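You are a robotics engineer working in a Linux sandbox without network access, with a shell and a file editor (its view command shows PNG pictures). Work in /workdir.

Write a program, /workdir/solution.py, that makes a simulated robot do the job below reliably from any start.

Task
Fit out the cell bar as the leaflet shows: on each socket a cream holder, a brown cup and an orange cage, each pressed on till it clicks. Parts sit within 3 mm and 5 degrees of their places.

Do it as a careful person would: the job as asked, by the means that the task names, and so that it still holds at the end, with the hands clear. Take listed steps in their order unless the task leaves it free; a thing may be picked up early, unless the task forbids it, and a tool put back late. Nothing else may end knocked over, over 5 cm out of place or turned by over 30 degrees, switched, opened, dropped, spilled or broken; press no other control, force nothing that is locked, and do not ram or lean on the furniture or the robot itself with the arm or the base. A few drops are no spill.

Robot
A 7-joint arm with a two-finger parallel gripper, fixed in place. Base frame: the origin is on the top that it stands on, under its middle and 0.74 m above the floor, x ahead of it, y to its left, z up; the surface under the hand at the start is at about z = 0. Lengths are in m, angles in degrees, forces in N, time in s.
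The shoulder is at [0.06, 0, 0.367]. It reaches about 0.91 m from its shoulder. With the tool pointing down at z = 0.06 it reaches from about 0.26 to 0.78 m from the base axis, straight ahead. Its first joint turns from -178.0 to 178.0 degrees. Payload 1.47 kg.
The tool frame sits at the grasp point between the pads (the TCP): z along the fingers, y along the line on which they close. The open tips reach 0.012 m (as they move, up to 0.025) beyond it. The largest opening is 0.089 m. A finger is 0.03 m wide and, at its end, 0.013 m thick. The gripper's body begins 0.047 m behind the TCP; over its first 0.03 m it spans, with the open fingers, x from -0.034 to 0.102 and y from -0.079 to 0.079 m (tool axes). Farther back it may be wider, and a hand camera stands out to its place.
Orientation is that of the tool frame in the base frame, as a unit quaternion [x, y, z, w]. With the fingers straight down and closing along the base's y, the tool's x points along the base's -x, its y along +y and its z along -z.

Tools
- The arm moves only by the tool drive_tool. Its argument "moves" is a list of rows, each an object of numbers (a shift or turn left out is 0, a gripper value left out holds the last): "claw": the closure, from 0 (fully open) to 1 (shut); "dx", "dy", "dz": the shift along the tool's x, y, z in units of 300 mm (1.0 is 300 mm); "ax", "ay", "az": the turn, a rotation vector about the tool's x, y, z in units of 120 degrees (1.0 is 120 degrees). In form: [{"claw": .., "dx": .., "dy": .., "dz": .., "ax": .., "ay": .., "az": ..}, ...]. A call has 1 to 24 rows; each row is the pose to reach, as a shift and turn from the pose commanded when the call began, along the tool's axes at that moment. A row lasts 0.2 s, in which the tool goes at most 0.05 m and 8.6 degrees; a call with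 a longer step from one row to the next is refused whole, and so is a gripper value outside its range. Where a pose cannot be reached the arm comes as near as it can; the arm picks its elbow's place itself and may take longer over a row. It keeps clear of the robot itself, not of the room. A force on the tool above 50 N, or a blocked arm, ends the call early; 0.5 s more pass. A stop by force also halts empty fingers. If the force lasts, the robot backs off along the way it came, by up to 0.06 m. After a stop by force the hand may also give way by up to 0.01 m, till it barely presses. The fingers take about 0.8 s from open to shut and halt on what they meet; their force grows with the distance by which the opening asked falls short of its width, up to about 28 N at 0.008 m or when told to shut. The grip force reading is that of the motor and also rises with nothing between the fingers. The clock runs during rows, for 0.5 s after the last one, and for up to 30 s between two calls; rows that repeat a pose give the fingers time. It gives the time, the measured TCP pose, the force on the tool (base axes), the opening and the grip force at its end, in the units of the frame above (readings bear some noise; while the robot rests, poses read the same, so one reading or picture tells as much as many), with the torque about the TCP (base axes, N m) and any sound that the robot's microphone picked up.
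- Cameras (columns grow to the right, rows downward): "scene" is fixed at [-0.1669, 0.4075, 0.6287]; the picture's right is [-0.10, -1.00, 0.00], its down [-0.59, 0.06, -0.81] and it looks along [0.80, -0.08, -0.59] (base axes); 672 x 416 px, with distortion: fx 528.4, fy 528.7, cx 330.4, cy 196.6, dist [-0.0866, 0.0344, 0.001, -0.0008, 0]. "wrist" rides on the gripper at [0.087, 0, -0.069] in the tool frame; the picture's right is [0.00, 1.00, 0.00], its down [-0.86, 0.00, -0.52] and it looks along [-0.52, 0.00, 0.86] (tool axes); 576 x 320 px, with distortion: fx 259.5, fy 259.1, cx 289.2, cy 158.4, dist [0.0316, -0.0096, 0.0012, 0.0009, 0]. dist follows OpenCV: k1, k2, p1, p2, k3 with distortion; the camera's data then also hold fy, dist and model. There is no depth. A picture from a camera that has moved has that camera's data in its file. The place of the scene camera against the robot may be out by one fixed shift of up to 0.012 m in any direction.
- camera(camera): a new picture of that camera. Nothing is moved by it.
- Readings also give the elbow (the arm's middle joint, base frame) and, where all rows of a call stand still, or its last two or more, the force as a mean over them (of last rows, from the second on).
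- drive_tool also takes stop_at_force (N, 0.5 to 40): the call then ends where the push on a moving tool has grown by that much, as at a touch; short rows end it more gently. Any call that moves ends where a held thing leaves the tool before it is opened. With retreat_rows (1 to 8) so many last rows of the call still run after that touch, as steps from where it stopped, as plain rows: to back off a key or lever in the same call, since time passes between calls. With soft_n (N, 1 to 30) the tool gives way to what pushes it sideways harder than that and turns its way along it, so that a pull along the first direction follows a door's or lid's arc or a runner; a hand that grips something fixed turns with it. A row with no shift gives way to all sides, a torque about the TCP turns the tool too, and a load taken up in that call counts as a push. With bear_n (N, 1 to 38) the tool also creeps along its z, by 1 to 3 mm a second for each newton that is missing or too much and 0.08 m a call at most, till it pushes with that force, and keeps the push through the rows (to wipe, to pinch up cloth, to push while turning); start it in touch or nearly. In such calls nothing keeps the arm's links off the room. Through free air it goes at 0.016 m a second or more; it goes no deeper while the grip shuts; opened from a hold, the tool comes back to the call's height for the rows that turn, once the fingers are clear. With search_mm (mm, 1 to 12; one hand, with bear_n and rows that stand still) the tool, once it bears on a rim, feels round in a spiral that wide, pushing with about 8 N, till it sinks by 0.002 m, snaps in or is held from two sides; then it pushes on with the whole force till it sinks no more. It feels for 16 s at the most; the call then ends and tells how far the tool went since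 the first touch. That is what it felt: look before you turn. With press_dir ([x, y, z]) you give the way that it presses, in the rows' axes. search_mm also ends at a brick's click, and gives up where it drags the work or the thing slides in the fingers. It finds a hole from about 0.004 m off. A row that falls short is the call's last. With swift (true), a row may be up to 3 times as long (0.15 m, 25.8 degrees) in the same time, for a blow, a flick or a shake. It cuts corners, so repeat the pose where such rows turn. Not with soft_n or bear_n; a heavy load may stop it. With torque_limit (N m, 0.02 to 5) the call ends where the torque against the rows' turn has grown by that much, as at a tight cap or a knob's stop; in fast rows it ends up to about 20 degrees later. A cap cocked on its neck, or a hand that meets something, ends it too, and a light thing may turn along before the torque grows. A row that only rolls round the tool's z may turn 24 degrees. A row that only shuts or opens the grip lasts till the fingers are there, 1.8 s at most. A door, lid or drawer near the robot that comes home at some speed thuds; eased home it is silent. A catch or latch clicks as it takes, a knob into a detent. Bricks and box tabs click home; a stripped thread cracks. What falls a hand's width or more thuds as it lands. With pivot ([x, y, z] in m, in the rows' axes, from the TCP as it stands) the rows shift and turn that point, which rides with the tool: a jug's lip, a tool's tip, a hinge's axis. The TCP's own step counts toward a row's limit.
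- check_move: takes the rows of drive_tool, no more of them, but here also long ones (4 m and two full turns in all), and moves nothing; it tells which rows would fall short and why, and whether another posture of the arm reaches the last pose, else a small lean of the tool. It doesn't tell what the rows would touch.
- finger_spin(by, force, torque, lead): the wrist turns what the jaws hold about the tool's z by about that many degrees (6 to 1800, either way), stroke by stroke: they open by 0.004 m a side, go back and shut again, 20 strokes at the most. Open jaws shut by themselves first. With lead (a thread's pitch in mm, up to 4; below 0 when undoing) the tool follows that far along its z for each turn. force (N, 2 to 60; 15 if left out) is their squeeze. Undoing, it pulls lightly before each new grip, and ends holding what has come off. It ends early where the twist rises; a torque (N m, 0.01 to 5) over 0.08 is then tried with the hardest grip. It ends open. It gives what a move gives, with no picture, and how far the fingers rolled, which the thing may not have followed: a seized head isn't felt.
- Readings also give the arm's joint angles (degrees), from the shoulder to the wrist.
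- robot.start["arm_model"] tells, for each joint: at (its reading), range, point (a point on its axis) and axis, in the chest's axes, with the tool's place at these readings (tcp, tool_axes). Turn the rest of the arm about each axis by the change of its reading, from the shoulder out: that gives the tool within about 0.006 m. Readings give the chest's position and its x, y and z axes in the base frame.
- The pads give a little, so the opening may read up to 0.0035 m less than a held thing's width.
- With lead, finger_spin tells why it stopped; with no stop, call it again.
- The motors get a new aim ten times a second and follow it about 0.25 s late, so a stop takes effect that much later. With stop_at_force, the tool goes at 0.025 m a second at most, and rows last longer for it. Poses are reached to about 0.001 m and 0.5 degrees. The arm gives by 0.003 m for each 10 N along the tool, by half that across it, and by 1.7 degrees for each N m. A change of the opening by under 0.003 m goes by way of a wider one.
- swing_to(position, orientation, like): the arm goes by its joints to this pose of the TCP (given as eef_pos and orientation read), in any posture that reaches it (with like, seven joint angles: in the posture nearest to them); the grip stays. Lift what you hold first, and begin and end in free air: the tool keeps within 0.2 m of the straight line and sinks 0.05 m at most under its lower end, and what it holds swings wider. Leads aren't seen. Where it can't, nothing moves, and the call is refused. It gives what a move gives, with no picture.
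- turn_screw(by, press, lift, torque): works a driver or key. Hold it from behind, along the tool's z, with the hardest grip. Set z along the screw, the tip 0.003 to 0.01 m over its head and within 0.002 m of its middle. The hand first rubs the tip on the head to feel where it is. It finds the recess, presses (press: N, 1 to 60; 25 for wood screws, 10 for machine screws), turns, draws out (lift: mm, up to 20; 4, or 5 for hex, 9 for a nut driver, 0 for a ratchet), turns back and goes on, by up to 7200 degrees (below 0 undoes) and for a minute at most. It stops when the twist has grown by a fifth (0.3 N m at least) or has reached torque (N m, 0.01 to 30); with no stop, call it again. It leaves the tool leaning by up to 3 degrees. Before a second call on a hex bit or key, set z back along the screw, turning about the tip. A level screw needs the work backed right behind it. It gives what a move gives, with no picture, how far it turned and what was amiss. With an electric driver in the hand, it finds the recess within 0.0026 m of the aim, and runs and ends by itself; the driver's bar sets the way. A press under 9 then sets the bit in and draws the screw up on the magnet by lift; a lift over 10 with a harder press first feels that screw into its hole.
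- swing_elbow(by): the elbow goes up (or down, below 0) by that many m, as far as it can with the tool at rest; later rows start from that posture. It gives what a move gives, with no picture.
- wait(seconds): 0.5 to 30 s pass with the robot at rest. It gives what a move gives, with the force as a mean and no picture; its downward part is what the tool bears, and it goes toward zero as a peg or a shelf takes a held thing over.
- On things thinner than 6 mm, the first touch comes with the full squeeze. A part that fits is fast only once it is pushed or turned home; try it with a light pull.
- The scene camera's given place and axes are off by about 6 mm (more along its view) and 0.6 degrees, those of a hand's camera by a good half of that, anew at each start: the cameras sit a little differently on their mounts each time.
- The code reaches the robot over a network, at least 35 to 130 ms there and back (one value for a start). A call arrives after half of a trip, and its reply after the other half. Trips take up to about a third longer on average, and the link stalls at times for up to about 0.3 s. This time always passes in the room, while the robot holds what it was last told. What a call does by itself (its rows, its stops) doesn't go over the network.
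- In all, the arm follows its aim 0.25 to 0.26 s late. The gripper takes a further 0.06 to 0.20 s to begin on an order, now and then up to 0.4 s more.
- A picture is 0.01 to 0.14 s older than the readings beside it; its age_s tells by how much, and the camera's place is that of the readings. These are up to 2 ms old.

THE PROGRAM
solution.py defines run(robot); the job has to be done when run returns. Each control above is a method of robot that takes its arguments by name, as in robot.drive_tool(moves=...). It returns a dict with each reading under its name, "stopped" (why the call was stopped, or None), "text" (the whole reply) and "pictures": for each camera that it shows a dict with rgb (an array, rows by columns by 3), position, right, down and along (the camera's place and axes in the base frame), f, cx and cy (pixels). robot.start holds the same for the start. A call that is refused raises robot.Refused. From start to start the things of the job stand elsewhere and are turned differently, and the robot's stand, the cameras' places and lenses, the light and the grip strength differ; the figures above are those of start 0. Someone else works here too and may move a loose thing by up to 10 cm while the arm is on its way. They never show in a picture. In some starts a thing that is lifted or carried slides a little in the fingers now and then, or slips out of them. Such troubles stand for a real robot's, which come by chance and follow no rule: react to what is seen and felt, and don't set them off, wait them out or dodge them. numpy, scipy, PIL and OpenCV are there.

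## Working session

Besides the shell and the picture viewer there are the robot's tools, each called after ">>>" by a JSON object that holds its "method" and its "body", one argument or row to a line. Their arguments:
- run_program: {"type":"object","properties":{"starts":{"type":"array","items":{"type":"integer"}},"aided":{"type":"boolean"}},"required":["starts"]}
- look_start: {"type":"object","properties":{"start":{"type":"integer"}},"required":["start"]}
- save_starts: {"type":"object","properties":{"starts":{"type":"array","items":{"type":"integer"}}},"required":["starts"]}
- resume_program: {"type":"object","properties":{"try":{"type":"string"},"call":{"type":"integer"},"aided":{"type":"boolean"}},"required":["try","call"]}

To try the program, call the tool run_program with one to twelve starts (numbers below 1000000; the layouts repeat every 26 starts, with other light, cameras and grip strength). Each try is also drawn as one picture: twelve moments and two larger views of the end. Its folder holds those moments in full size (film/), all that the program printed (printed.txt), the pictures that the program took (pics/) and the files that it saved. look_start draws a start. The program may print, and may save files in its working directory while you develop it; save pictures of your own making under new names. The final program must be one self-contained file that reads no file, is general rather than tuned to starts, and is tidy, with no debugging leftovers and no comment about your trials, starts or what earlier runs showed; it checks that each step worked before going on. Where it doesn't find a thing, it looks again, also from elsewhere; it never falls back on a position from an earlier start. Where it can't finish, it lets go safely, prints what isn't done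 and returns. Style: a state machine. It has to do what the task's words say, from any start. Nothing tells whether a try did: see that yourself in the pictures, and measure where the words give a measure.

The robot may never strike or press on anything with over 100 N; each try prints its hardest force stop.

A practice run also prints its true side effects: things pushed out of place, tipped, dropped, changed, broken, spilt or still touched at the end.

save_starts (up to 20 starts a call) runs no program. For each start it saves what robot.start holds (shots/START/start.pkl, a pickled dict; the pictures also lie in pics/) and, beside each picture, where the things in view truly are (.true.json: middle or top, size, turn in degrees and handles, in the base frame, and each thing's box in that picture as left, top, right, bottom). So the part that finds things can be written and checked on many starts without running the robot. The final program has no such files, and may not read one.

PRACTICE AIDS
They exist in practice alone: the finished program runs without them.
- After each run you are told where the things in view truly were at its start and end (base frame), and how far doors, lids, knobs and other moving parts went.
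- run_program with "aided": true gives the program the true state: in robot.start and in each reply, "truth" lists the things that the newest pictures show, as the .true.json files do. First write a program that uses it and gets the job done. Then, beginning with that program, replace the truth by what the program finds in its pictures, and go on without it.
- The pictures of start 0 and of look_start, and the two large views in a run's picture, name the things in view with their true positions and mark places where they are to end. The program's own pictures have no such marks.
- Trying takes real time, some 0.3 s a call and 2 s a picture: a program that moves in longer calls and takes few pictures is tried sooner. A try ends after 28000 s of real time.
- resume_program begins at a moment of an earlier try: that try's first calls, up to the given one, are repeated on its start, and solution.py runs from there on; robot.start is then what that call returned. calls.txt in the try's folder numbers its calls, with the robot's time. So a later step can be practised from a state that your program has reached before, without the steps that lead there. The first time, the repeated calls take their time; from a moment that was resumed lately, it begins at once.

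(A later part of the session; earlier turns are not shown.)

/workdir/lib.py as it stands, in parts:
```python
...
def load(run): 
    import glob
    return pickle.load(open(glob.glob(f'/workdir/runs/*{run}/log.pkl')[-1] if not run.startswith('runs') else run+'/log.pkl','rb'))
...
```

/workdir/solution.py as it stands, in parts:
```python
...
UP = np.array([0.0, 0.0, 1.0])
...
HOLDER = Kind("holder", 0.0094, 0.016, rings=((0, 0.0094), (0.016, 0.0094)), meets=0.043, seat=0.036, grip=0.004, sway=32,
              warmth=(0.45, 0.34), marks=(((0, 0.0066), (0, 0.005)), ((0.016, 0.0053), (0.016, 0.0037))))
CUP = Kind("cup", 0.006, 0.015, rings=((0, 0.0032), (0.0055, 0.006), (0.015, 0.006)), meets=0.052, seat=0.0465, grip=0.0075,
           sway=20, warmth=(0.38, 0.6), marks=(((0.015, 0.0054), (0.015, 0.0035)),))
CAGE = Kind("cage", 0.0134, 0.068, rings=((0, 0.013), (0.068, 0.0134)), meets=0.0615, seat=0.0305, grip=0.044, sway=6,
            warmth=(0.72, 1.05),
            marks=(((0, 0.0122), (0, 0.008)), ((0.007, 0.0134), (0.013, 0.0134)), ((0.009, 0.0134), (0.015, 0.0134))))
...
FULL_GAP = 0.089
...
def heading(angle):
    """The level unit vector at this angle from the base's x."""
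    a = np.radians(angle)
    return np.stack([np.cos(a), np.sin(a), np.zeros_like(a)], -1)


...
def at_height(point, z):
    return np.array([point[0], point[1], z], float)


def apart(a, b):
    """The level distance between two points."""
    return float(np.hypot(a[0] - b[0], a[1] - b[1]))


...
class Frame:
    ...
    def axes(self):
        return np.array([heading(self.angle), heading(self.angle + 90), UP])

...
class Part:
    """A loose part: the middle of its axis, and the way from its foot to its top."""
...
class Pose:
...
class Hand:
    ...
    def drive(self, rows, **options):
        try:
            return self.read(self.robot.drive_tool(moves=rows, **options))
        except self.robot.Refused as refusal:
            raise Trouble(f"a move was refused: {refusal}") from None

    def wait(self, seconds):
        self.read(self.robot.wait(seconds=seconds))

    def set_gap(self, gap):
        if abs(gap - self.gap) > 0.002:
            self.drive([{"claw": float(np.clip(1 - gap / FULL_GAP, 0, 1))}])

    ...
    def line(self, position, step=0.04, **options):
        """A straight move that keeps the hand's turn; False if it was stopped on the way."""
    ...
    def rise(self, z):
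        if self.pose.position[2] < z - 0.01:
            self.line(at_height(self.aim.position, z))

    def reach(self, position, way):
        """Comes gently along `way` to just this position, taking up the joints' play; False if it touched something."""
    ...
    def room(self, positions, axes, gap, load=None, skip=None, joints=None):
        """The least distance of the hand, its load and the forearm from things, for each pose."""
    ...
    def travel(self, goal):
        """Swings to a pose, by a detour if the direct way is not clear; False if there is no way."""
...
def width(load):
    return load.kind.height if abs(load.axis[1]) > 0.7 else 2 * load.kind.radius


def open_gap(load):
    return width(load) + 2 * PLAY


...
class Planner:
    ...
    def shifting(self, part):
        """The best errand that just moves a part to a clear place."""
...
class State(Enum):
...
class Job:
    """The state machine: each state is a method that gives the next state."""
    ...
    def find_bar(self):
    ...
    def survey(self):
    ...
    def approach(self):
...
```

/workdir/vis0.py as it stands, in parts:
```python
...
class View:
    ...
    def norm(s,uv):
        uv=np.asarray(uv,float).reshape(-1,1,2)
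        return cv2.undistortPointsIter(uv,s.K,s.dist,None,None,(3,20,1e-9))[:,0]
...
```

View /workdir/v/a.png

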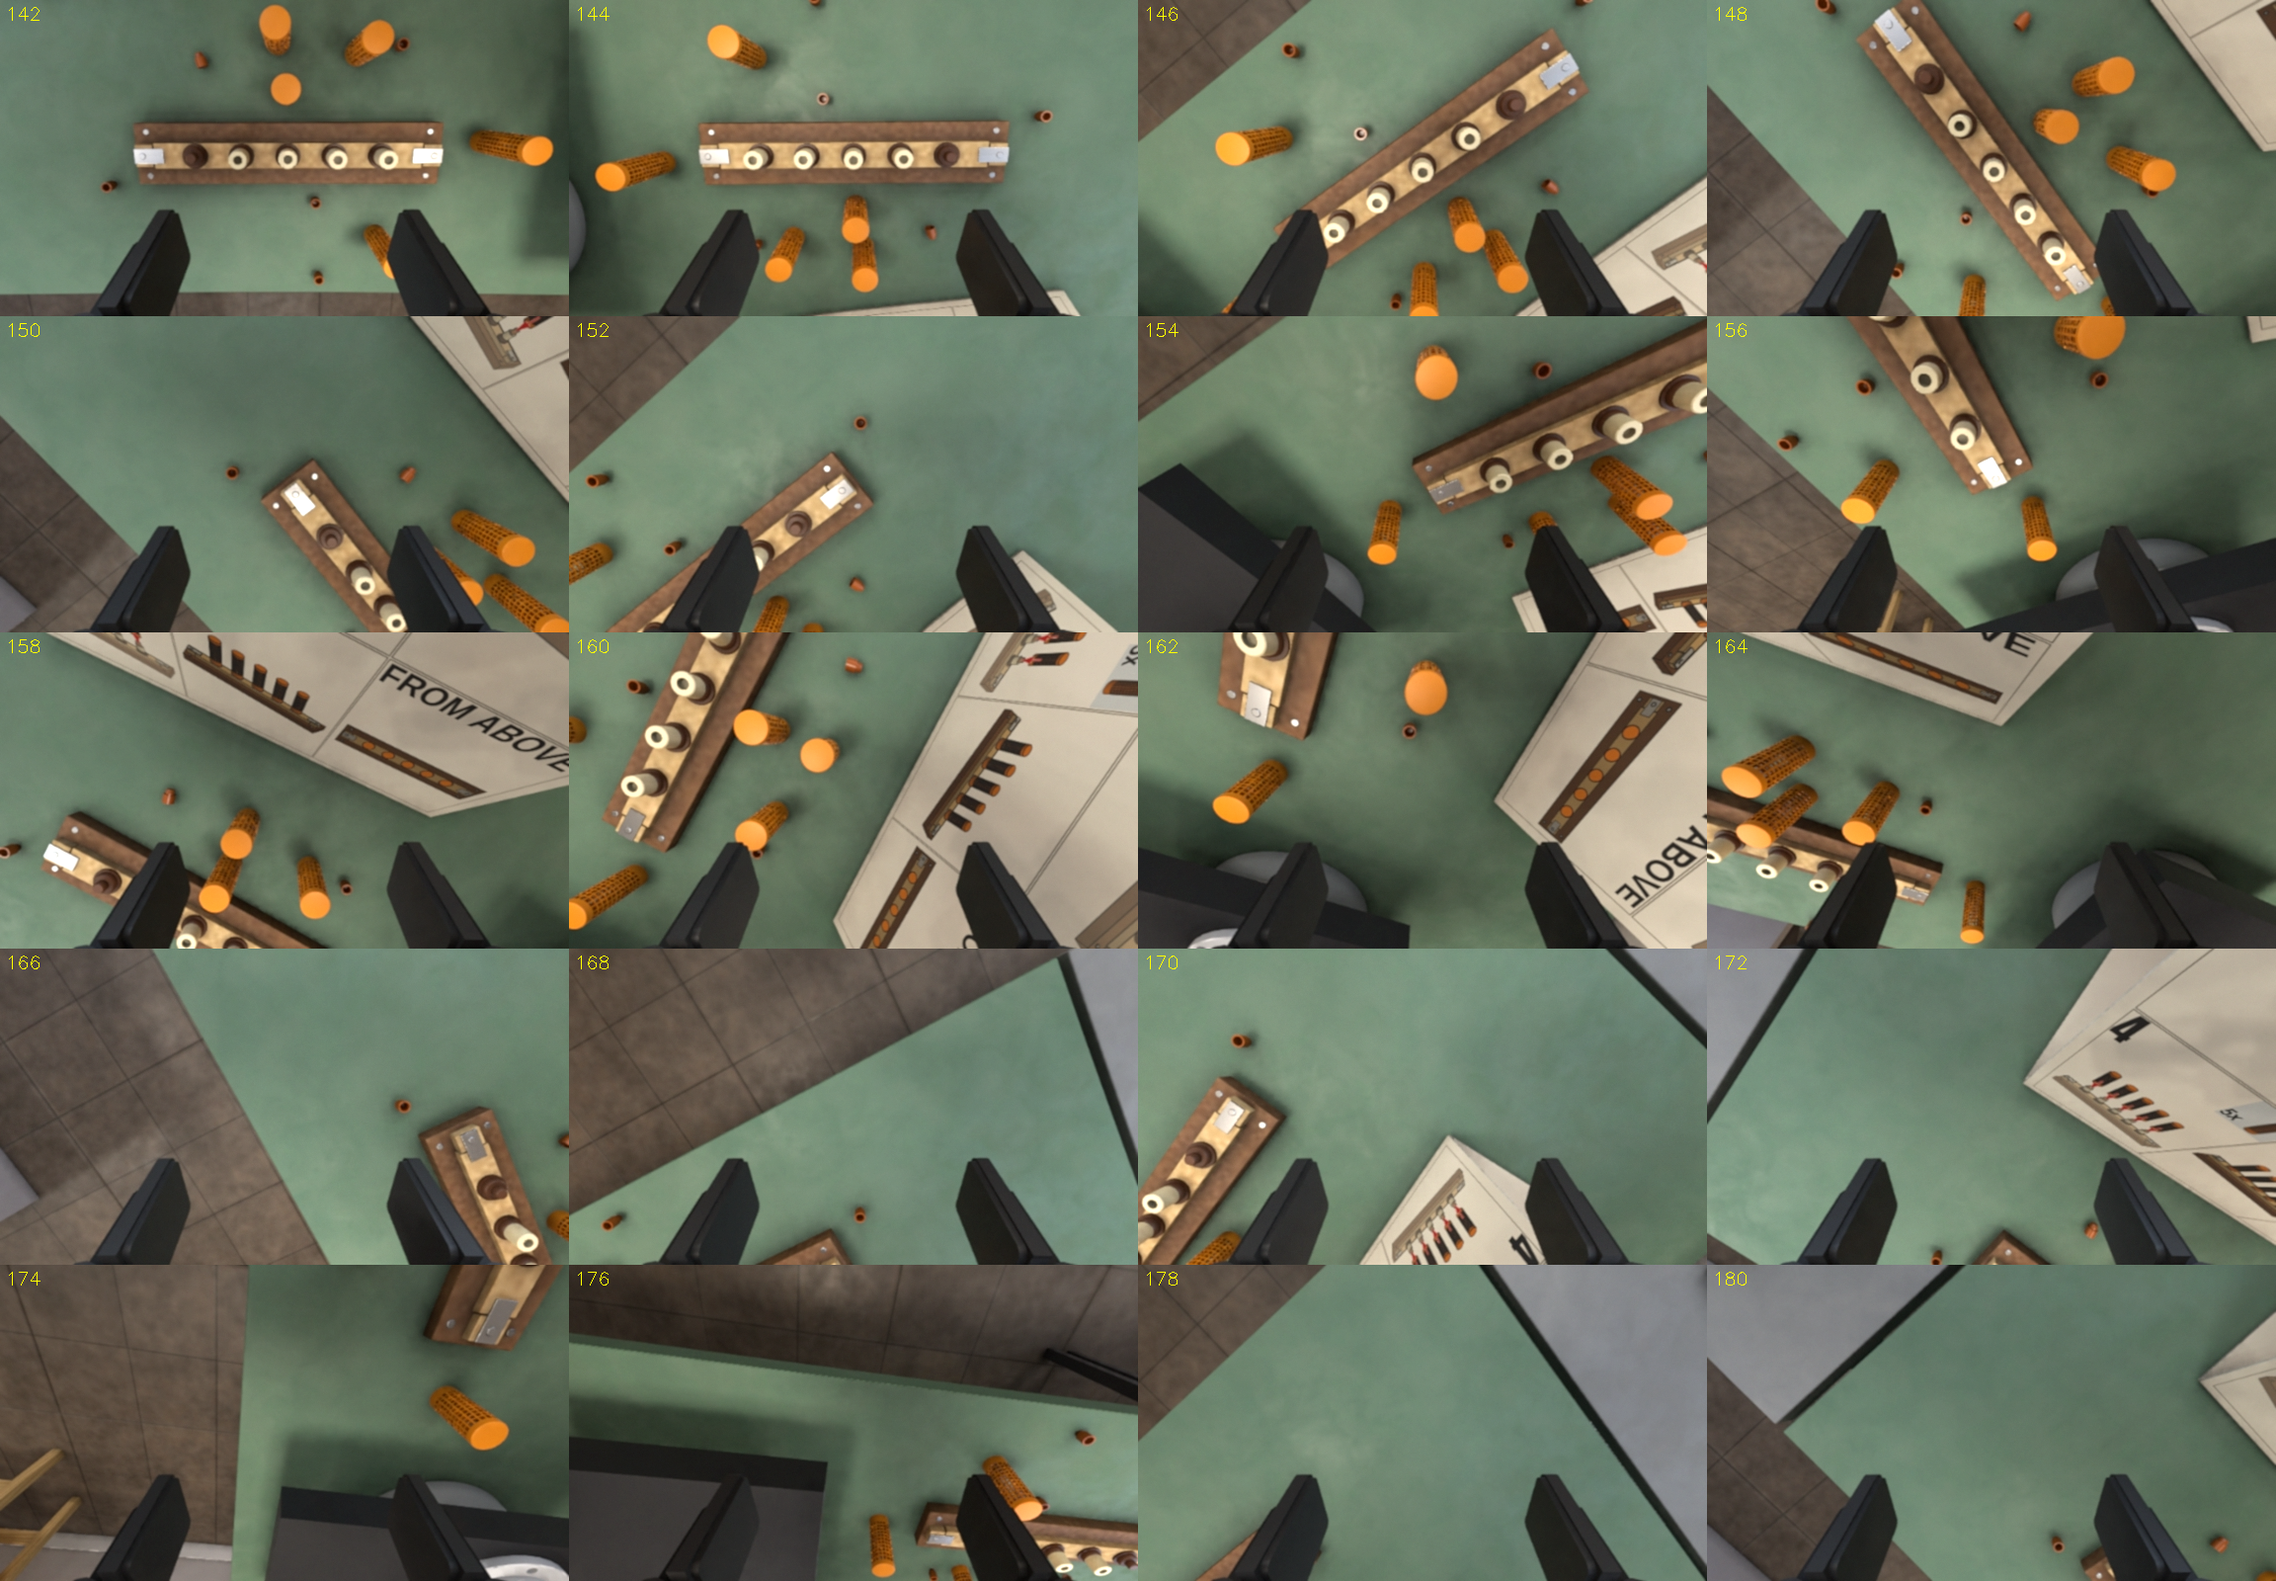

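```bash
cd /workdir && cat > exp/e9.py <<'EOF'


def run(robot):
    import random, json
    KN = {'cup holder': HOLDER, 'cell cup': CUP, 'queen cage': CAGE}
    job = Job(robot); hand, world = job.hand, job.world
    job.find_bar(); job.survey()
    rnd = random.Random(int(1e4 * world.bar.origin[0]))
    todo = list(world.parts); rnd.shuffle(todo); out = []
    def truth():
        T = {}
        for cam in ('scene', 'wrist'):
            for t in robot.camera(camera=cam).get('truth') or []:
                if t['name'] in KN: T[tuple(t['centre'])] = t
        return list(T.values())
    for part in todo[:13]:
        try:
            if part not in world.parts: continue
            job.errand = job.planner.shifting(part)
            if not job.errand or job.errand.cost > 3 or job.approach() is not State.TAKE: continue
            e = job.errand
            hand.reach(e.pose.position, e.pose.axes[:, 2]); hand.set_gap(0)
            world.parts.remove(part)
            if abs(hand.gap - width(e.load)) > 0.0017:
                hand.set_gap(0.04); hand.rise(0.15); continue
            h = rnd.choice((0.008, 0.024, 0.045, 0.084)); v = rnd.choice((0.0, 0.1, 0.2))
            hand.line(hand.aim.position + h * UP, 0.02)
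            ways = heading(np.arange(0, 360, 20.0)); L = 3 * 0.2 * v
            rooms = [hand.room(hand.pose.position + np.linspace(0.3, 1, 5)[:, None] * L * w, np.tile(hand.pose.axes, (5, 1, 1)), 0.04).min()
                     + 0.1 * np.max(world.margins - np.linalg.norm(world.table - at_height(hand.pose.position + L * w, 0), axis=1)) for w in ways]
            w = ways[np.argmax(rooms)] @ hand.aim.axes; claw = 1 - open_gap(e.load) / FULL_GAP
            rows = [dict(zip(('dx', 'dy', 'dz'), (w * L * k / 3 / 0.3).tolist()), claw=claw) for k in (1, 2, 3, 3)]
            hand.drive(rows); hand.aim = Pose(hand.pose.position, hand.aim.axes)
            end = hand.pose.position.copy()
            hand.rise(0.2); hand.wait(2); hand.set_gap(FULL_GAP)
            T = truth()
            new = [t for t in T if KN[t['name']] is part.kind and all(apart(t['centre'], p.centre) > 0.006 for p in world.parts if p.kind is part.kind)]
            t = min(new, key=lambda t: apart(t['centre'], end), default=None)
            out.append((part.kind.name, h, v, t and round(apart(t['centre'], end), 3), t and t['tilt']))
            if t: world.parts.append(Part(part.kind, np.array(t['centre']), UP if t['tilt'] < 30 else heading(t['yaw'] + 90.0), False))
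        except Trouble as trouble:
            print(trouble); hand.rise(0.2)
    json.dump(out, open('drops.json', 'w'))
EOF
cat src/*.py exp/e9.py > solution.py
```

```text
(no output)
```

>>> {"method": "run_program", "body": {
  "starts": [0,2,4,8,9,10,11,12,13,14,17,18],
  "aided": true
}}

```text
start 0: the program ran to its end; ended at 295 s after 181 calls; force stops 0; side effects: none; picture: runs/028_start0/film.png
truly, at the start (base frame, m): cup holder middle [0.545, 0.38, 0.008], turned -24.0 degrees; cell cup middle [0.585, 0.393, 0.008], turned 147.0 degrees; queen cage middle [0.468, 0.134, 0.034], turned 178.0 degrees; cup holder middle [0.549, 0.428, 0.008], turned -23.0 degrees; cell cup middle [0.586, 0.333, 0.008], turned -85.0 degrees; queen cage middle [0.639, 0.41, 0.034], turned 154.0 degrees; cup holder middle [0.708, 0.154, 0.008], turned 67.0 degrees; cell cup middle [0.37, 0.38, 0.008], turned -106.0 degrees; queen cage middle [0.709, 0.233, 0.034], turned -163.0 degrees; cup holder middle [0.412, 0.351, 0.008], turned 153.0 degrees; cell cup middle [0.337, 0.17, 0.008], turned 132.0 degrees; queen cage middle [0.402, 0.225, 0.034], turned -94.0 degrees; cup holder middle [0.31, 0.398, 0.008], turned -125.0 degrees; cell cup middle [0.468, 0.358, 0.008], turned 25.0 degrees; queen cage middle [0.38, 0.141, 0.034], turned -126.0 degrees
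truly, at the end (base frame, m): cup holder middle [0.539, 0.378, 0.008], turned -20.0 degrees; queen cage middle [0.526, 0.14, 0.014], turned 104.0 degrees; cup holder middle [0.549, 0.428, 0.008], turned -23.0 degrees; cell cup middle [0.685, 0.318, 0.008], turned -138.0 degrees; queen cage middle [0.639, 0.41, 0.034], turned 154.0 degrees; cup holder middle [0.71, 0.154, 0.008], turned 55.0 degrees; cell cup middle [0.336, 0.403, 0.006], turned 8.0 degrees; queen cage middle [0.709, 0.233, 0.034], turned -160.0 degrees; cup holder middle [0.413, 0.35, 0.008], turned 153.0 degrees; cell cup middle [0.212, 0.256, 0.006], turned -82.0 degrees; queen cage middle [0.368, 0.204, 0.014], turned -4.0 degrees; cup holder middle [0.284, 0.419, 0.008], turned -120.0 degrees; cell cup middle [0.489, 0.375, 0.008], turned 169.0 degrees; queen cage middle [0.389, 0.09, 0.014], turned 167.0 degrees

start 2: the program ran to its end; ended at 273 s after 170 calls; force stops 0; side effects: none; picture: runs/028_start2/film.png
truly, at the start (base frame, m): cup holder middle [0.4, -0.165, 0.008], turned 106.0 degrees; cell cup middle [0.542, -0.171, 0.008], turned 106.0 degrees; queen cage middle [0.566, 0.072, 0.034], turned 57.0 degrees; cup holder middle [0.544, -0.11, 0.008], turned -92.0 degrees; cell cup middle [0.461, 0.071, 0.008], turned 21.0 degrees; queen cage middle [0.383, -0.078, 0.034], turned 127.0 degrees; cup holder middle [0.274, 0.097, 0.008], turned 162.0 degrees; cell cup middle [0.27, 0.049, 0.008], turned 110.0 degrees; queen cage middle [0.458, -0.168, 0.034], turned 171.0 degrees; cup holder middle [0.352, -0.166, 0.008], turned -96.0 degrees; queen cage middle [0.388, 0.068, 0.034], turned 132.0 degrees; cup holder middle [0.332, 0.102, 0.008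], turned 99.0 degrees; cell cup middle [0.193, 0.11, 0.008], turned -166.0 degrees; queen cage middle [0.29, -0.188, 0.034], turned 171.0 degrees; cell bar leaflet middle [0.411, -0.333, 0.133], turned -180.0 degrees
truly, at the end (base frame, m): cup holder middle [0.4, -0.163, 0.008], turned 102.0 degrees; cell cup middle [0.546, -0.162, 0.008], turned 116.0 degrees; queen cage middle [0.582, 0.036, 0.014], turned 26.0 degrees; cup holder middle [0.484, -0.079, 0.008], turned -140.0 degrees; cell cup middle [0.46, 0.082, 0.006], turned 7.0 degrees; queen cage middle [0.383, -0.078, 0.034], turned 127.0 degrees; cup holder middle [0.323, 0.152, 0.009], turned 82.0 degrees; cell cup middle [0.27, 0.049, 0.008], turned 110.0 degrees; queen cage middle [0.459, -0.163, 0.034], turned 172.0 degrees; cup holder middle [0.314, -0.13, 0.008], turned -118.0 degrees; cell cup middle [0.319, -0.088, 0.006], turned -117.0 degrees; queen cage middle [0.33, 0.045, 0.014], turned -99.0 degrees; cup holder middle [0.334, 0.103, 0.008], turned 99.0 degrees; cell cup middle [0.193, 0.11, 0.008], turned -166.0 degrees; queen cage middle [0.282, -0.177, 0.034], turned 156.0 degrees; cell bar leaflet middle [0.411, -0.333, 0.133], turned -180.0 degrees

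start 4: the program ran to its end; ended at 295 s after 183 calls; force stops 0; side effects: none; picture: runs/028_start4/film.png
truly, at the start (base frame, m): cup holder middle [0.734, 0.254, 0.008], turned 170.0 degrees; cell cup middle [0.681, 0.326, 0.008], turned 153.0 degrees; queen cage middle [0.649, 0.369, 0.034], turned -97.0 degrees; cup holder middle [0.323, 0.211, 0.008], turned 130.0 degrees; cell cup middle [0.578, 0.113, 0.008], turned -76.0 degrees; queen cage middle [0.249, 0.183, 0.034], turned 63.0 degrees; cup holder middle [0.66, 0.162, 0.008], turned 159.0 degrees; cell cup middle [0.603, 0.349, 0.008], turned 171.0 degrees; queen cage middle [0.43, 0.186, 0.034], turned -122.0 degrees; cup holder middle [0.428, 0.36, 0.008], turned -105.0 degrees; cell cup middle [0.446, 0.109, 0.008], turned 80.0 degrees; queen cage middle [0.518, 0.19, 0.034], turned 94.0 degrees; cup holder middle [0.319, 0.365, 0.008], turned 5.0 degrees; cell cup middle [0.474, 0.204, 0.008], turned 75.0 degrees; queen cage middle [0.566, 0.182, 0.034], turned 162.0 degrees; cell bar leaflet middle [0.552, -0.064, 0.133], turned -171.0 degrees
truly, at the end (base frame, m): cup holder middle [0.712, 0.218, 0.009], turned 145.0 degrees; cell cup middle [0.681, 0.326, 0.008], turned 153.0 degrees; queen cage middle [0.649, 0.369, 0.034], turned -97.0 degrees; cup holder middle [0.332, 0.192, 0.009], turned 66.0 degrees; cell cup middle [0.578, 0.113, 0.008], turned -76.0 degrees; cup holder middle [0.702, 0.164, 0.008], turned 154.0 degrees; cell cup middle [0.547, 0.359, 0.006], turned -124.0 degrees; queen cage middle [0.412, 0.185, 0.034], turned -117.0 degrees; cup holder middle [0.429, 0.361, 0.008], turned -98.0 degrees; cell cup middle [0.439, 0.099, 0.006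], turned 72.0 degrees; queen cage middle [0.519, 0.19, 0.034], turned 96.0 degrees; cup holder middle [0.308, 0.353, 0.008], turned -32.0 degrees; cell cup middle [0.473, 0.204, 0.008], turned 77.0 degrees; queen cage middle [0.617, 0.193, 0.014], turned 106.0 degrees

start 8: the program ran to its end; ended at 307 s after 192 calls; force stops 0; side effects: none; picture: runs/028_start8/film.png
truly, at the start (base frame, m): cup holder middle [0.368, 0.198, 0.008], turned 51.0 degrees; cell cup middle [0.386, 0.436, 0.008], turned 78.0 degrees; queen cage middle [0.617, 0.411, 0.034], turned -124.0 degrees; cup holder middle [0.324, 0.2, 0.008], turned -53.0 degrees; cell cup middle [0.215, 0.432, 0.008], turned 168.0 degrees; queen cage middle [0.303, 0.405, 0.034], turned 146.0 degrees; cup holder middle [0.466, 0.188, 0.008], turned 34.0 degrees; cell cup middle [0.587, 0.268, 0.008], turned 26.0 degrees; queen cage middle [0.484, 0.356, 0.034], turned -66.0 degrees; cup holder middle [0.432, 0.108, 0.008], turned 123.0 degrees; cell cup middle [0.353, 0.369, 0.008], turned -122.0 degrees; queen cage middle [0.317, 0.112, 0.034], turned -17.0 degrees; cup holder middle [0.264, 0.205, 0.008], turned 33.0 degrees; cell cup middle [0.492, 0.088, 0.008], turned 91.0 degrees; queen cage middle [0.548, 0.132, 0.034], turned 59.0 degrees; cell bar leaflet middle [0.397, -0.056, 0.133], turned 176.0 degrees
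truly, at the end (base frame, m): cup holder middle [0.367, 0.198, 0.008], turned 48.0 degrees; cell cup middle [0.457, 0.447, 0.008], turned 83.0 degrees; queen cage middle [0.58, 0.414, 0.014], turned -96.0 degrees; cup holder middle [0.36, 0.219, 0.009], turned -47.0 degrees; cell cup middle [0.162, 0.422, 0.008], turned 30.0 degrees; queen cage middle [0.31, 0.404, 0.034], turned 143.0 degrees; cup holder middle [0.499, 0.199, 0.008], turned 85.0 degrees; cell cup middle [0.541, 0.157, 0.008], turned -94.0 degrees; queen cage middle [0.448, 0.397, 0.014], turned -143.0 degrees; cup holder middle [0.426, 0.13, 0.008], turned 117.0 degrees; cell cup middle [0.414, 0.457, 0.006], turned -37.0 degrees; queen cage middle [0.316, 0.112, 0.034], turned -15.0 degrees; cup holder middle [0.264, 0.205, 0.008], turned 33.0 degrees; cell cup middle [0.492, 0.088, 0.008], turned 91.0 degrees; queen cage middle [0.582, 0.112, 0.014], turned 28.0 degrees

start 9: the program ran to its end; ended at 305 s after 185 calls; force stops 0; side effects: none; picture: runs/028_start9/film.png
truly, at the start (base frame, m): cup holder middle [0.677, 0.205, 0.008], turned -38.0 degrees; cell cup middle [0.401, 0.236, 0.008], turned -37.0 degrees; queen cage middle [0.451, -0.047, 0.034], turned -56.0 degrees; cup holder middle [0.606, -0.006, 0.008], turned 115.0 degrees; cell cup middle [0.542, -0.052, 0.008], turned 2.0 degrees; queen cage middle [0.215, 0.063, 0.034], turned 80.0 degrees; cup holder middle [0.647, 0.044, 0.008], turned -135.0 degrees; cell cup middle [0.32, -0.041, 0.008], turned 69.0 degrees; queen cage middle [0.331, 0.181, 0.034], turned -21.0 degrees; cup holder middle [0.632, 0.175, 0.008], turned -55.0 degrees; cell cup middle [0.407, 0.135, 0.008], turned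 13.0 degrees; queen cage middle [0.442, 0.007, 0.034], turned 7.0 degrees; cup holder middle [0.472, 0.223, 0.008], turned 137.0 degrees; cell cup middle [0.65, 0.114, 0.008], turned 128.0 degrees; queen cage middle [0.364, -0.035, 0.034], turned -13.0 degrees
truly, at the end (base frame, m): cup holder middle [0.677, 0.205, 0.008], turned -38.0 degrees; cell cup middle [0.425, 0.214, 0.008], turned 129.0 degrees; queen cage middle [0.458, -0.041, 0.034], turned -59.0 degrees; cup holder middle [0.619, -0.017, 0.008], turned 97.0 degrees; cell cup middle [0.521, -0.047, 0.006], turned 73.0 degrees; queen cage middle [0.215, 0.063, 0.034], turned 80.0 degrees; cup holder middle [0.665, 0.056, 0.009], turned 161.0 degrees; cell cup middle [0.314, -0.047, 0.006], turned 87.0 degrees; queen cage middle [0.331, 0.181, 0.034], turned -21.0 degrees; cup holder middle [0.629, 0.184, 0.008], turned -41.0 degrees; cell cup middle [0.406, 0.135, 0.006], turned 87.0 degrees; queen cage middle [0.387, -0.026, 0.014], turned -123.0 degrees; cup holder middle [0.481, 0.221, 0.008], turned 141.0 degrees; cell cup middle [0.679, 0.127, 0.008], turned 152.0 degrees; queen cage middle [0.362, -0.041, 0.034], turned -17.0 degrees; cell bar leaflet middle [0.508, -0.226, 0.133], turned -173.0 degrees

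start 10: the program ran to its end; ended at 300 s after 184 calls; force stops 0; side effects: none; picture: runs/028_start10/film.png
truly, at the start (base frame, m): cup holder middle [0.315, 0.177, 0.008], turned -26.0 degrees; cell cup middle [0.403, 0.182, 0.008], turned -18.0 degrees; queen cage middle [0.466, 0.165, 0.034], turned 147.0 degrees; cup holder middle [0.421, -0.022, 0.008], turned -163.0 degrees; cell cup middle [0.328, -0.067, 0.008], turned 94.0 degrees; queen cage middle [0.586, 0.224, 0.034], turned -32.0 degrees; cup holder middle [0.437, -0.066, 0.008], turned 53.0 degrees; cell cup middle [0.55, -0.002, 0.008], turned -146.0 degrees; queen cage middle [0.661, 0.063, 0.034], turned 105.0 degrees; cup holder middle [0.365, 0.195, 0.008], turned 72.0 degrees; cell cup middle [0.602, -0.055, 0.008], turned 87.0 degrees; queen cage middle [0.368, -0.109, 0.034], turned -12.0 degrees; cup holder middle [0.606, 0.166, 0.008], turned -140.0 degrees; cell cup middle [0.473, 0.028, 0.008], turned -25.0 degrees; queen cage middle [0.3, -0.013, 0.034], turned 131.0 degrees; cell bar leaflet middle [0.338, -0.255, 0.133], turned -180.0 degrees
truly, at the end (base frame, m): cup holder middle [0.313, 0.175, 0.008], turned -33.0 degrees; cell cup middle [0.379, 0.151, 0.006], turned -169.0 degrees; queen cage middle [0.441, 0.174, 0.034], turned 151.0 degrees; cup holder middle [0.421, -0.022, 0.008], turned -159.0 degrees; cell cup middle [0.331, -0.066, 0.008], turned 178.0 degrees; queen cage middle [0.564, 0.19, 0.014], turned -34.0 degrees; cup holder middle [0.437, -0.066, 0.008], turned 53.0 degrees; cell cup middle [0.57, 0.003, 0.006], turned -73.0 degrees; queen cage middle [0.661, 0.063, 0.034], turned 105.0 degrees; cup holder middle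 [0.313, 0.121, 0.01], turned -30.0 degrees; cell cup middle [0.649, -0.047, 0.006], turned 108.0 degrees; queen cage middle [0.387, -0.095, 0.034], turned -7.0 degrees; cup holder middle [0.616, 0.145, 0.008], turned 86.0 degrees; cell cup middle [0.473, 0.028, 0.008], turned -25.0 degrees; queen cage middle [0.299, -0.012, 0.034], turned 126.0 degrees; cell bar leaflet middle [0.338, -0.255, 0.133], turned -180.0 degrees

start 11: the program ran to its end; ended at 288 s after 174 calls; force stops 0; side effects: cell cage1 on the floor; cell cup2 on the floor; cell cup4 on the floor; picture: runs/028_start11/film.png
truly, at the start (base frame, m): cup holder middle [0.451, 0.059, 0.008], turned -140.0 degrees; cell cup middle [0.373, 0.102, 0.008], turned 57.0 degrees; queen cage middle [0.467, -0.024, 0.034], turned -7.0 degrees; cup holder middle [0.633, 0.062, 0.008], turned -169.0 degrees; cell cup middle [0.625, -0.01, 0.008], turned -99.0 degrees; queen cage middle [0.369, 0.017, 0.034], turned -76.0 degrees; cup holder middle [0.202, -0.179, 0.008], turned -62.0 degrees; cell cup middle [0.489, -0.203, 0.008], turned 166.0 degrees; queen cage middle [0.293, 0.003, 0.034], turned 82.0 degrees; cup holder middle [0.539, -0.237, 0.008], turned 125.0 degrees; cell cup middle [0.539, 0.062, 0.008], turned 99.0 degrees; queen cage middle [0.649, -0.054, 0.034], turned -9.0 degrees; cup holder middle [0.527, -0.02, 0.008], turned 120.0 degrees; cell cup middle [0.338, -0.147, 0.008], turned -57.0 degrees; queen cage middle [0.563, -0.188, 0.034], turned -175.0 degrees
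truly, at the end (base frame, m): cup holder middle [0.451, 0.059, 0.008], turned -140.0 degrees; cell cup middle [0.373, 0.102, 0.008], turned 57.0 degrees; queen cage middle [-0.132, 0.423, -0.726], turned -18.0 degrees; cup holder middle [0.634, 0.061, 0.008], turned -165.0 degrees; queen cage middle [0.37, 0.017, 0.034], turned -74.0 degrees; cup holder middle [0.202, -0.18, 0.008], turned -60.0 degrees; cell cup middle [0.434, -0.146, 0.008], turned -56.0 degrees; queen cage middle [0.275, 0.015, 0.014], turned 20.0 degrees; cup holder middle [0.541, -0.238, 0.008], turned 127.0 degrees; queen cage middle [0.629, -0.014, 0.014], turned 59.0 degrees; cup holder middle [0.529, -0.02, 0.008], turned 123.0 degrees; cell cup middle [0.337, -0.15, 0.008], turned -56.0 degrees; queen cage middle [0.561, -0.189, 0.034], turned -175.0 degrees; cell bar leaflet middle [0.377, -0.401, 0.133], turned 180.0 degrees

start 12: the program ran to its end; ended at 271 s after 166 calls; force stops 0; side effects: none; picture: runs/028_start12/film.png
truly, at the start (base frame, m): cup holder middle [0.219, 0.158, 0.008], turned 118.0 degrees; cell cup middle [0.593, 0.125, 0.008], turned 99.0 degrees; queen cage middle [0.374, -0.083, 0.034], turned -16.0 degrees; cup holder middle [0.384, 0.188, 0.008], turned 164.0 degrees; cell cup middle [0.31, 0.147, 0.008], turned -26.0 degrees; queen cage middle [0.438, 0.173, 0.034], turned -123.0 degrees; cup holder middle [0.328, 0.196, 0.008], turned -114.0 degrees; cell cup middle [0.683, 0.229, 0.008], turned -103.0 degrees; queen cage middle [0.721, 0.135, 0.034], turned -127.0 degrees; cup holder middle [0.478, -0.074, 0.008], turned -96.0 degrees; cell cup middle [0.546, 0.004, 0.008], turned -125.0 degrees; queen cage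 middle [0.202, 0.095, 0.034], turned -1.0 degrees; cup holder middle [0.537, 0.19, 0.008], turned 8.0 degrees; cell cup middle [0.498, 0.167, 0.008], turned 143.0 degrees; queen cage middle [0.326, -0.008, 0.034], turned 28.0 degrees
truly, at the end (base frame, m): cup holder middle [0.214, 0.065, 0.009], turned -10.0 degrees; cell cup middle [0.593, 0.125, 0.008], turned 99.0 degrees; queen cage middle [0.386, -0.083, 0.034], turned -14.0 degrees; cup holder middle [0.384, 0.188, 0.008], turned 174.0 degrees; cell cup middle [0.372, 0.152, 0.006], turned -172.0 degrees; queen cage middle [0.439, 0.185, 0.034], turned -126.0 degrees; cup holder middle [0.329, 0.196, 0.008], turned -112.0 degrees; cell cup middle [0.684, 0.229, 0.008], turned -104.0 degrees; queen cage middle [0.721, 0.135, 0.034], turned -127.0 degrees; cup holder middle [0.52, -0.102, 0.008], turned -94.0 degrees; cell cup middle [0.546, 0.003, 0.008], turned -125.0 degrees; queen cage middle [0.202, 0.095, 0.034], turned -1.0 degrees; cup holder middle [0.537, 0.19, 0.008], turned 8.0 degrees; cell cup middle [0.544, 0.174, 0.006], turned 142.0 degrees; queen cage middle [0.325, -0.01, 0.034], turned 24.0 degrees; cell bar leaflet middle [0.39, -0.254, 0.133], turned 171.0 degrees

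start 13: the program ran to its end; ended at 294 s after 183 calls; force stops 0; side effects: none; picture: runs/028_start13/film.png
truly, at the start (base frame, m): cup holder middle [0.651, 0.031, 0.008], turned 173.0 degrees; cell cup middle [0.693, 0.032, 0.008], turned -148.0 degrees; queen cage middle [0.303, -0.078, 0.034], turned -61.0 degrees; cup holder middle [0.692, 0.144, 0.008], turned -1.0 degrees; cell cup middle [0.35, 0.081, 0.008], turned 162.0 degrees; queen cage middle [0.417, -0.094, 0.034], turned 97.0 degrees; cup holder middle [0.382, 0.127, 0.008], turned -12.0 degrees; cell cup middle [0.428, 0.169, 0.008], turned 108.0 degrees; queen cage middle [0.515, 0.076, 0.034], turned -46.0 degrees; cup holder middle [0.289, 0.149, 0.008], turned 33.0 degrees; cell cup middle [0.202, -0.001, 0.008], turned 20.0 degrees; queen cage middle [0.639, -0.04, 0.034], turned 54.0 degrees; cup holder middle [0.421, 0.102, 0.008], turned -75.0 degrees; cell cup middle [0.353, -0.139, 0.008], turned -82.0 degrees; queen cage middle [0.208, 0.115, 0.034], turned 80.0 degrees
truly, at the end (base frame, m): cup holder middle [0.65, 0.033, 0.008], turned 177.0 degrees; cell cup middle [0.698, 0.13, 0.008], turned 176.0 degrees; queen cage middle [0.302, -0.079, 0.034], turned -58.0 degrees; cup holder middle [0.63, 0.136, 0.008], turned -118.0 degrees; cell cup middle [0.495, 0.122, 0.006], turned -2.0 degrees; queen cage middle [0.419, -0.095, 0.034], turned 103.0 degrees; cup holder middle [0.393, 0.127, 0.008], turned -11.0 degrees; cell cup middle [0.428, 0.169, 0.008], turned 108.0 degrees; queen cage middle [0.514, 0.095, 0.034], turned -38.0 degrees; cup holder middle [0.295, 0.164, 0.009], turned 21.0 degrees; cell cup middle [0.202, -0.001, 0.008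], turned 20.0 degrees; queen cage middle [0.692, -0.056, 0.014], turned 77.0 degrees; cup holder middle [0.392, 0.071, 0.01], turned 69.0 degrees; cell cup middle [0.419, -0.074, 0.006], turned 118.0 degrees; queen cage middle [0.208, 0.115, 0.034], turned 80.0 degrees; cell bar leaflet middle [0.474, -0.278, 0.133], turned -179.0 degrees

start 14: the program ran to its end; ended at 305 s after 185 calls; force stops 0; side effects: none; picture: runs/028_start14/film.png
truly, at the start (base frame, m): cup holder middle [0.687, 0.163, 0.008], turned -154.0 degrees; cell cup middle [0.583, -0.006, 0.008], turned 119.0 degrees; queen cage middle [0.593, 0.041, 0.034], turned 2.0 degrees; cup holder middle [0.309, 0.192, 0.008], turned 22.0 degrees; cell cup middle [0.417, -0.038, 0.008], turned 158.0 degrees; queen cage middle [0.223, 0.003, 0.034], turned -115.0 degrees; cup holder middle [0.468, 0.24, 0.008], turned -46.0 degrees; cell cup middle [0.277, 0.015, 0.008], turned 141.0 degrees; queen cage middle [0.52, 0.075, 0.034], turned -20.0 degrees; cup holder middle [0.478, 0.197, 0.008], turned -2.0 degrees; cell cup middle [0.375, 0.229, 0.008], turned 142.0 degrees; queen cage middle [0.393, 0.017, 0.034], turned -63.0 degrees; cup holder middle [0.583, 0.196, 0.008], turned -108.0 degrees; cell cup middle [0.538, 0.233, 0.008], turned -87.0 degrees; queen cage middle [0.447, 0.003, 0.034], turned 95.0 degrees; cell bar leaflet middle [0.442, -0.2, 0.133], turned 170.0 degrees
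truly, at the end (base frame, m): cup holder middle [0.687, 0.163, 0.008], turned -154.0 degrees; cell cup middle [0.576, -0.029, 0.006], turned 150.0 degrees; queen cage middle [0.593, 0.041, 0.034], turned 2.0 degrees; cup holder middle [0.331, 0.173, 0.009], turned -2.0 degrees; cell cup middle [0.418, -0.038, 0.008], turned 157.0 degrees; queen cage middle [0.223, 0.003, 0.034], turned -115.0 degrees; cup holder middle [0.428, 0.276, 0.008], turned -63.0 degrees; cell cup middle [0.261, 0.038, 0.008], turned -66.0 degrees; queen cage middle [0.52, 0.075, 0.034], turned -22.0 degrees; cup holder middle [0.458, 0.196, 0.008], turned -1.0 degrees; cell cup middle [0.341, 0.261, 0.006], turned -143.0 degrees; queen cage middle [0.387, 0.016, 0.034], turned -64.0 degrees; cup holder middle [0.467, 0.234, 0.009], turned -113.0 degrees; cell cup middle [0.522, 0.244, 0.006], turned -121.0 degrees; queen cage middle [0.458, -0.001, 0.034], turned 98.0 degrees; cell bar leaflet middle [0.442, -0.2, 0.133], turned 170.0 degrees

start 17: the program ran to its end; ended at 297 s after 187 calls; force stops 0; side effects: none; picture: runs/028_start17/film.png
truly, at the start (base frame, m): cup holder middle [0.49, -0.177, 0.008], turned -172.0 degrees; cell cup middle [0.305, 0.062, 0.008], turned 121.0 degrees; queen cage middle [0.533, 0.081, 0.034], turned 180.0 degrees; cup holder middle [0.579, -0.15, 0.008], turned -18.0 degrees; cell cup middle [0.37, -0.11, 0.008], turned -41.0 degrees; queen cage middle [0.337, 0.141, 0.034], turned 102.0 degrees; cup holder middle [0.309, -0.098, 0.008], turned 62.0 degrees; cell cup middle [0.662, 0.039, 0.008], turned -149.0 degrees; queen cage middle [0.649, -0.064, 0.034], turned -108.0 degrees; cup holder middle [0.292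, 0.112, 0.008], turned -37.0 degrees; cell cup middle [0.464, -0.105, 0.008], turned -23.0 degrees; queen cage middle [0.367, 0.043, 0.034], turned -128.0 degrees; cup holder middle [0.424, -0.094, 0.008], turned -169.0 degrees; cell cup middle [0.209, -0.109, 0.008], turned -172.0 degrees; queen cage middle [0.221, -0.176, 0.034], turned 97.0 degrees; cell bar leaflet middle [0.466, -0.364, 0.133], turned -169.0 degrees
truly, at the end (base frame, m): cup holder middle [0.49, -0.177, 0.008], turned -172.0 degrees; cell cup middle [0.303, 0.074, 0.008], turned 117.0 degrees; queen cage middle [0.533, 0.086, 0.034], turned 172.0 degrees; cup holder middle [0.571, -0.148, 0.008], turned -29.0 degrees; cell cup middle [0.333, -0.104, 0.008], turned -170.0 degrees; queen cage middle [0.337, 0.092, 0.014], turned 170.0 degrees; cup holder middle [0.309, -0.098, 0.008], turned 62.0 degrees; cell cup middle [0.662, 0.039, 0.008], turned -150.0 degrees; queen cage middle [0.703, -0.063, 0.014], turned -90.0 degrees; cup holder middle [0.312, 0.12, 0.008], turned -172.0 degrees; cell cup middle [0.556, -0.11, 0.008], turned -172.0 degrees; queen cage middle [0.392, 0.062, 0.013], turned -51.0 degrees; cup holder middle [0.417, -0.094, 0.008], turned -170.0 degrees; cell cup middle [0.209, -0.109, 0.008], turned -172.0 degrees; queen cage middle [0.237, -0.174, 0.034], turned 96.0 degrees; cell bar leaflet middle [0.466, -0.364, 0.133], turned -169.0 degrees

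start 18: the program ran to its end; ended at 257 s after 151 calls; force stops 0; side effects: none; picture: runs/028_start18/film.png
truly, at the start (base frame, m): cup holder middle [0.603, -0.177, 0.008], turned 44.0 degrees; cell cup middle [0.625, 0.109, 0.008], turned -131.0 degrees; queen cage middle [0.211, -0.04, 0.034], turned -145.0 degrees; cup holder middle [0.465, 0.114, 0.008], turned 139.0 degrees; cell cup middle [0.696, 0.082, 0.008], turned 52.0 degrees; queen cage middle [0.654, -0.066, 0.034], turned 41.0 degrees; cup holder middle [0.404, 0.081, 0.008], turned 140.0 degrees; cell cup middle [0.541, 0.107, 0.008], turned -37.0 degrees; queen cage middle [0.263, -0.133, 0.034], turned -145.0 degrees; cup holder middle [0.419, -0.169, 0.008], turned -166.0 degrees; cell cup middle [0.454, -0.192, 0.008], turned 158.0 degrees; queen cage middle [0.346, -0.185, 0.034], turned -56.0 degrees; cup holder middle [0.422, 0.146, 0.008], turned -137.0 degrees; cell cup middle [0.201, 0.102, 0.008], turned -132.0 degrees; queen cage middle [0.257, 0.05, 0.034], turned -161.0 degrees; cell bar leaflet middle [0.409, -0.355, 0.133], turned -175.0 degrees
truly, at the end (base frame, m): cup holder middle [0.573, -0.129, 0.008], turned 52.0 degrees; cell cup middle [0.625, 0.109, 0.008], turned -131.0 degrees; queen cage middle [0.211, -0.04, 0.034], turned -145.0 degrees; cup holder middle [0.458, 0.115, 0.008], turned 133.0 degrees; cell cup middle [0.755, 0.091, 0.006], turned 159.0 degrees; queen cage middle [0.71, -0.066, 0.014], turned 61.0 degrees; cup holder middle [0.391, 0.08, 0.008], turned 144.0 degrees; cell cup middle [0.502, 0.097, 0.006], turned -135.0 degrees; queen cage middle [0.249, -0.137, 0.014], turned -57.0 degrees; cup holder middle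 [0.403, -0.174, 0.008], turned -169.0 degrees; cell cup middle [0.484, -0.165, 0.006], turned 135.0 degrees; queen cage middle [0.346, -0.186, 0.034], turned -53.0 degrees; cup holder middle [0.422, 0.146, 0.008], turned -144.0 degrees; cell cup middle [0.201, 0.102, 0.008], turned -132.0 degrees; queen cage middle [0.257, 0.05, 0.034], turned -161.0 degrees; cell bar leaflet middle [0.409, -0.355, 0.133], turned -175.0 degrees
```

```bash
cd /workdir && cat src/*.py exp/rec.py > solution.py; python - <<'EOF'
import json,glob,numpy as np
D=[r for f in glob.glob('runs/028_*/drops.json') for r in json.load(open(f))]
for h in (0.008,0.024,0.045,0.084):
    print('h',h)
    for v in (0,.1,.2):
        R=[r for r in D if r[1]==h and r[2]==v]
        print('  v',v,' '.join('%s%s%s'%(r[0][:2],'LOST' if r[3] is None else int(1000*r[3]),'' if r[4] is None or r[4]<30 else '_' if r[4]<150 else '^') for r in sorted(R,key=lambda r:(r[0],r[3] or 9))))
EOF
```

```text
h 0.008
  v 0 ca1 ca1 ca1 ca1 ca0 cu1 cu1 cu1_ cu1 cu1 cu2 ho1 ho2 ho4 ho0
  v 0.1 ca14_ ca49 ca54 ca57 cu52 cu58 ho7 ho8 ho28 ho45
  v 0.2 ca60_ ca66_ ca67_ ca68_ ca114 cu21_ cu28^ cu68^ ho87
h 0.024
  v 0 ca0 cu21_ cu21_ cu29^ cu32^ ho1 ho1 ho1 ho5 ho0
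  v 0.1 ca7_ ca32_ ca40 ca44 ca47 ca48 ca57 ca61 ca103_ cu27_ cu41^ cu47_ ho49
  v 0.2 ca70_ ca85_ ca94 ca871_ cu15_ cu21^ cu72_ cu110_ ho109 ho127^ ho133^ ho160_
h 0.045
  v 0 ca40_ ca0 ca0 cu19_ cu32^ ho66^
  v 0.1 ca48 ca50 ca52 ca106_ cu24^ cu31_ cu51_ cu92_ ho38_ ho40 ho43_ ho51 ho54 ho55 ho60
  v 0.2 ca95 cu76_ cu82^ cu112_ cu167_ ho66_ ho68_ ho98_ ho118^ ho118
h 0.084
  v 0 ca1 ca2 ca35_ ca41_ cu7_ cu40_ cu81^ ho1 ho2 ho5 ho16
  v 0.1 ca43 ca46_ ca59_ cu19_ cu47_ cu96_ ho38 ho49 ho51 ho61 ho183_
  v 0.2 ca131_ ca134_ ca621_ cu91_ cu101_ cu116^ cu118^ cu145^ ho64 ho79_ ho89_ ho115_ ho140 ho176_
```

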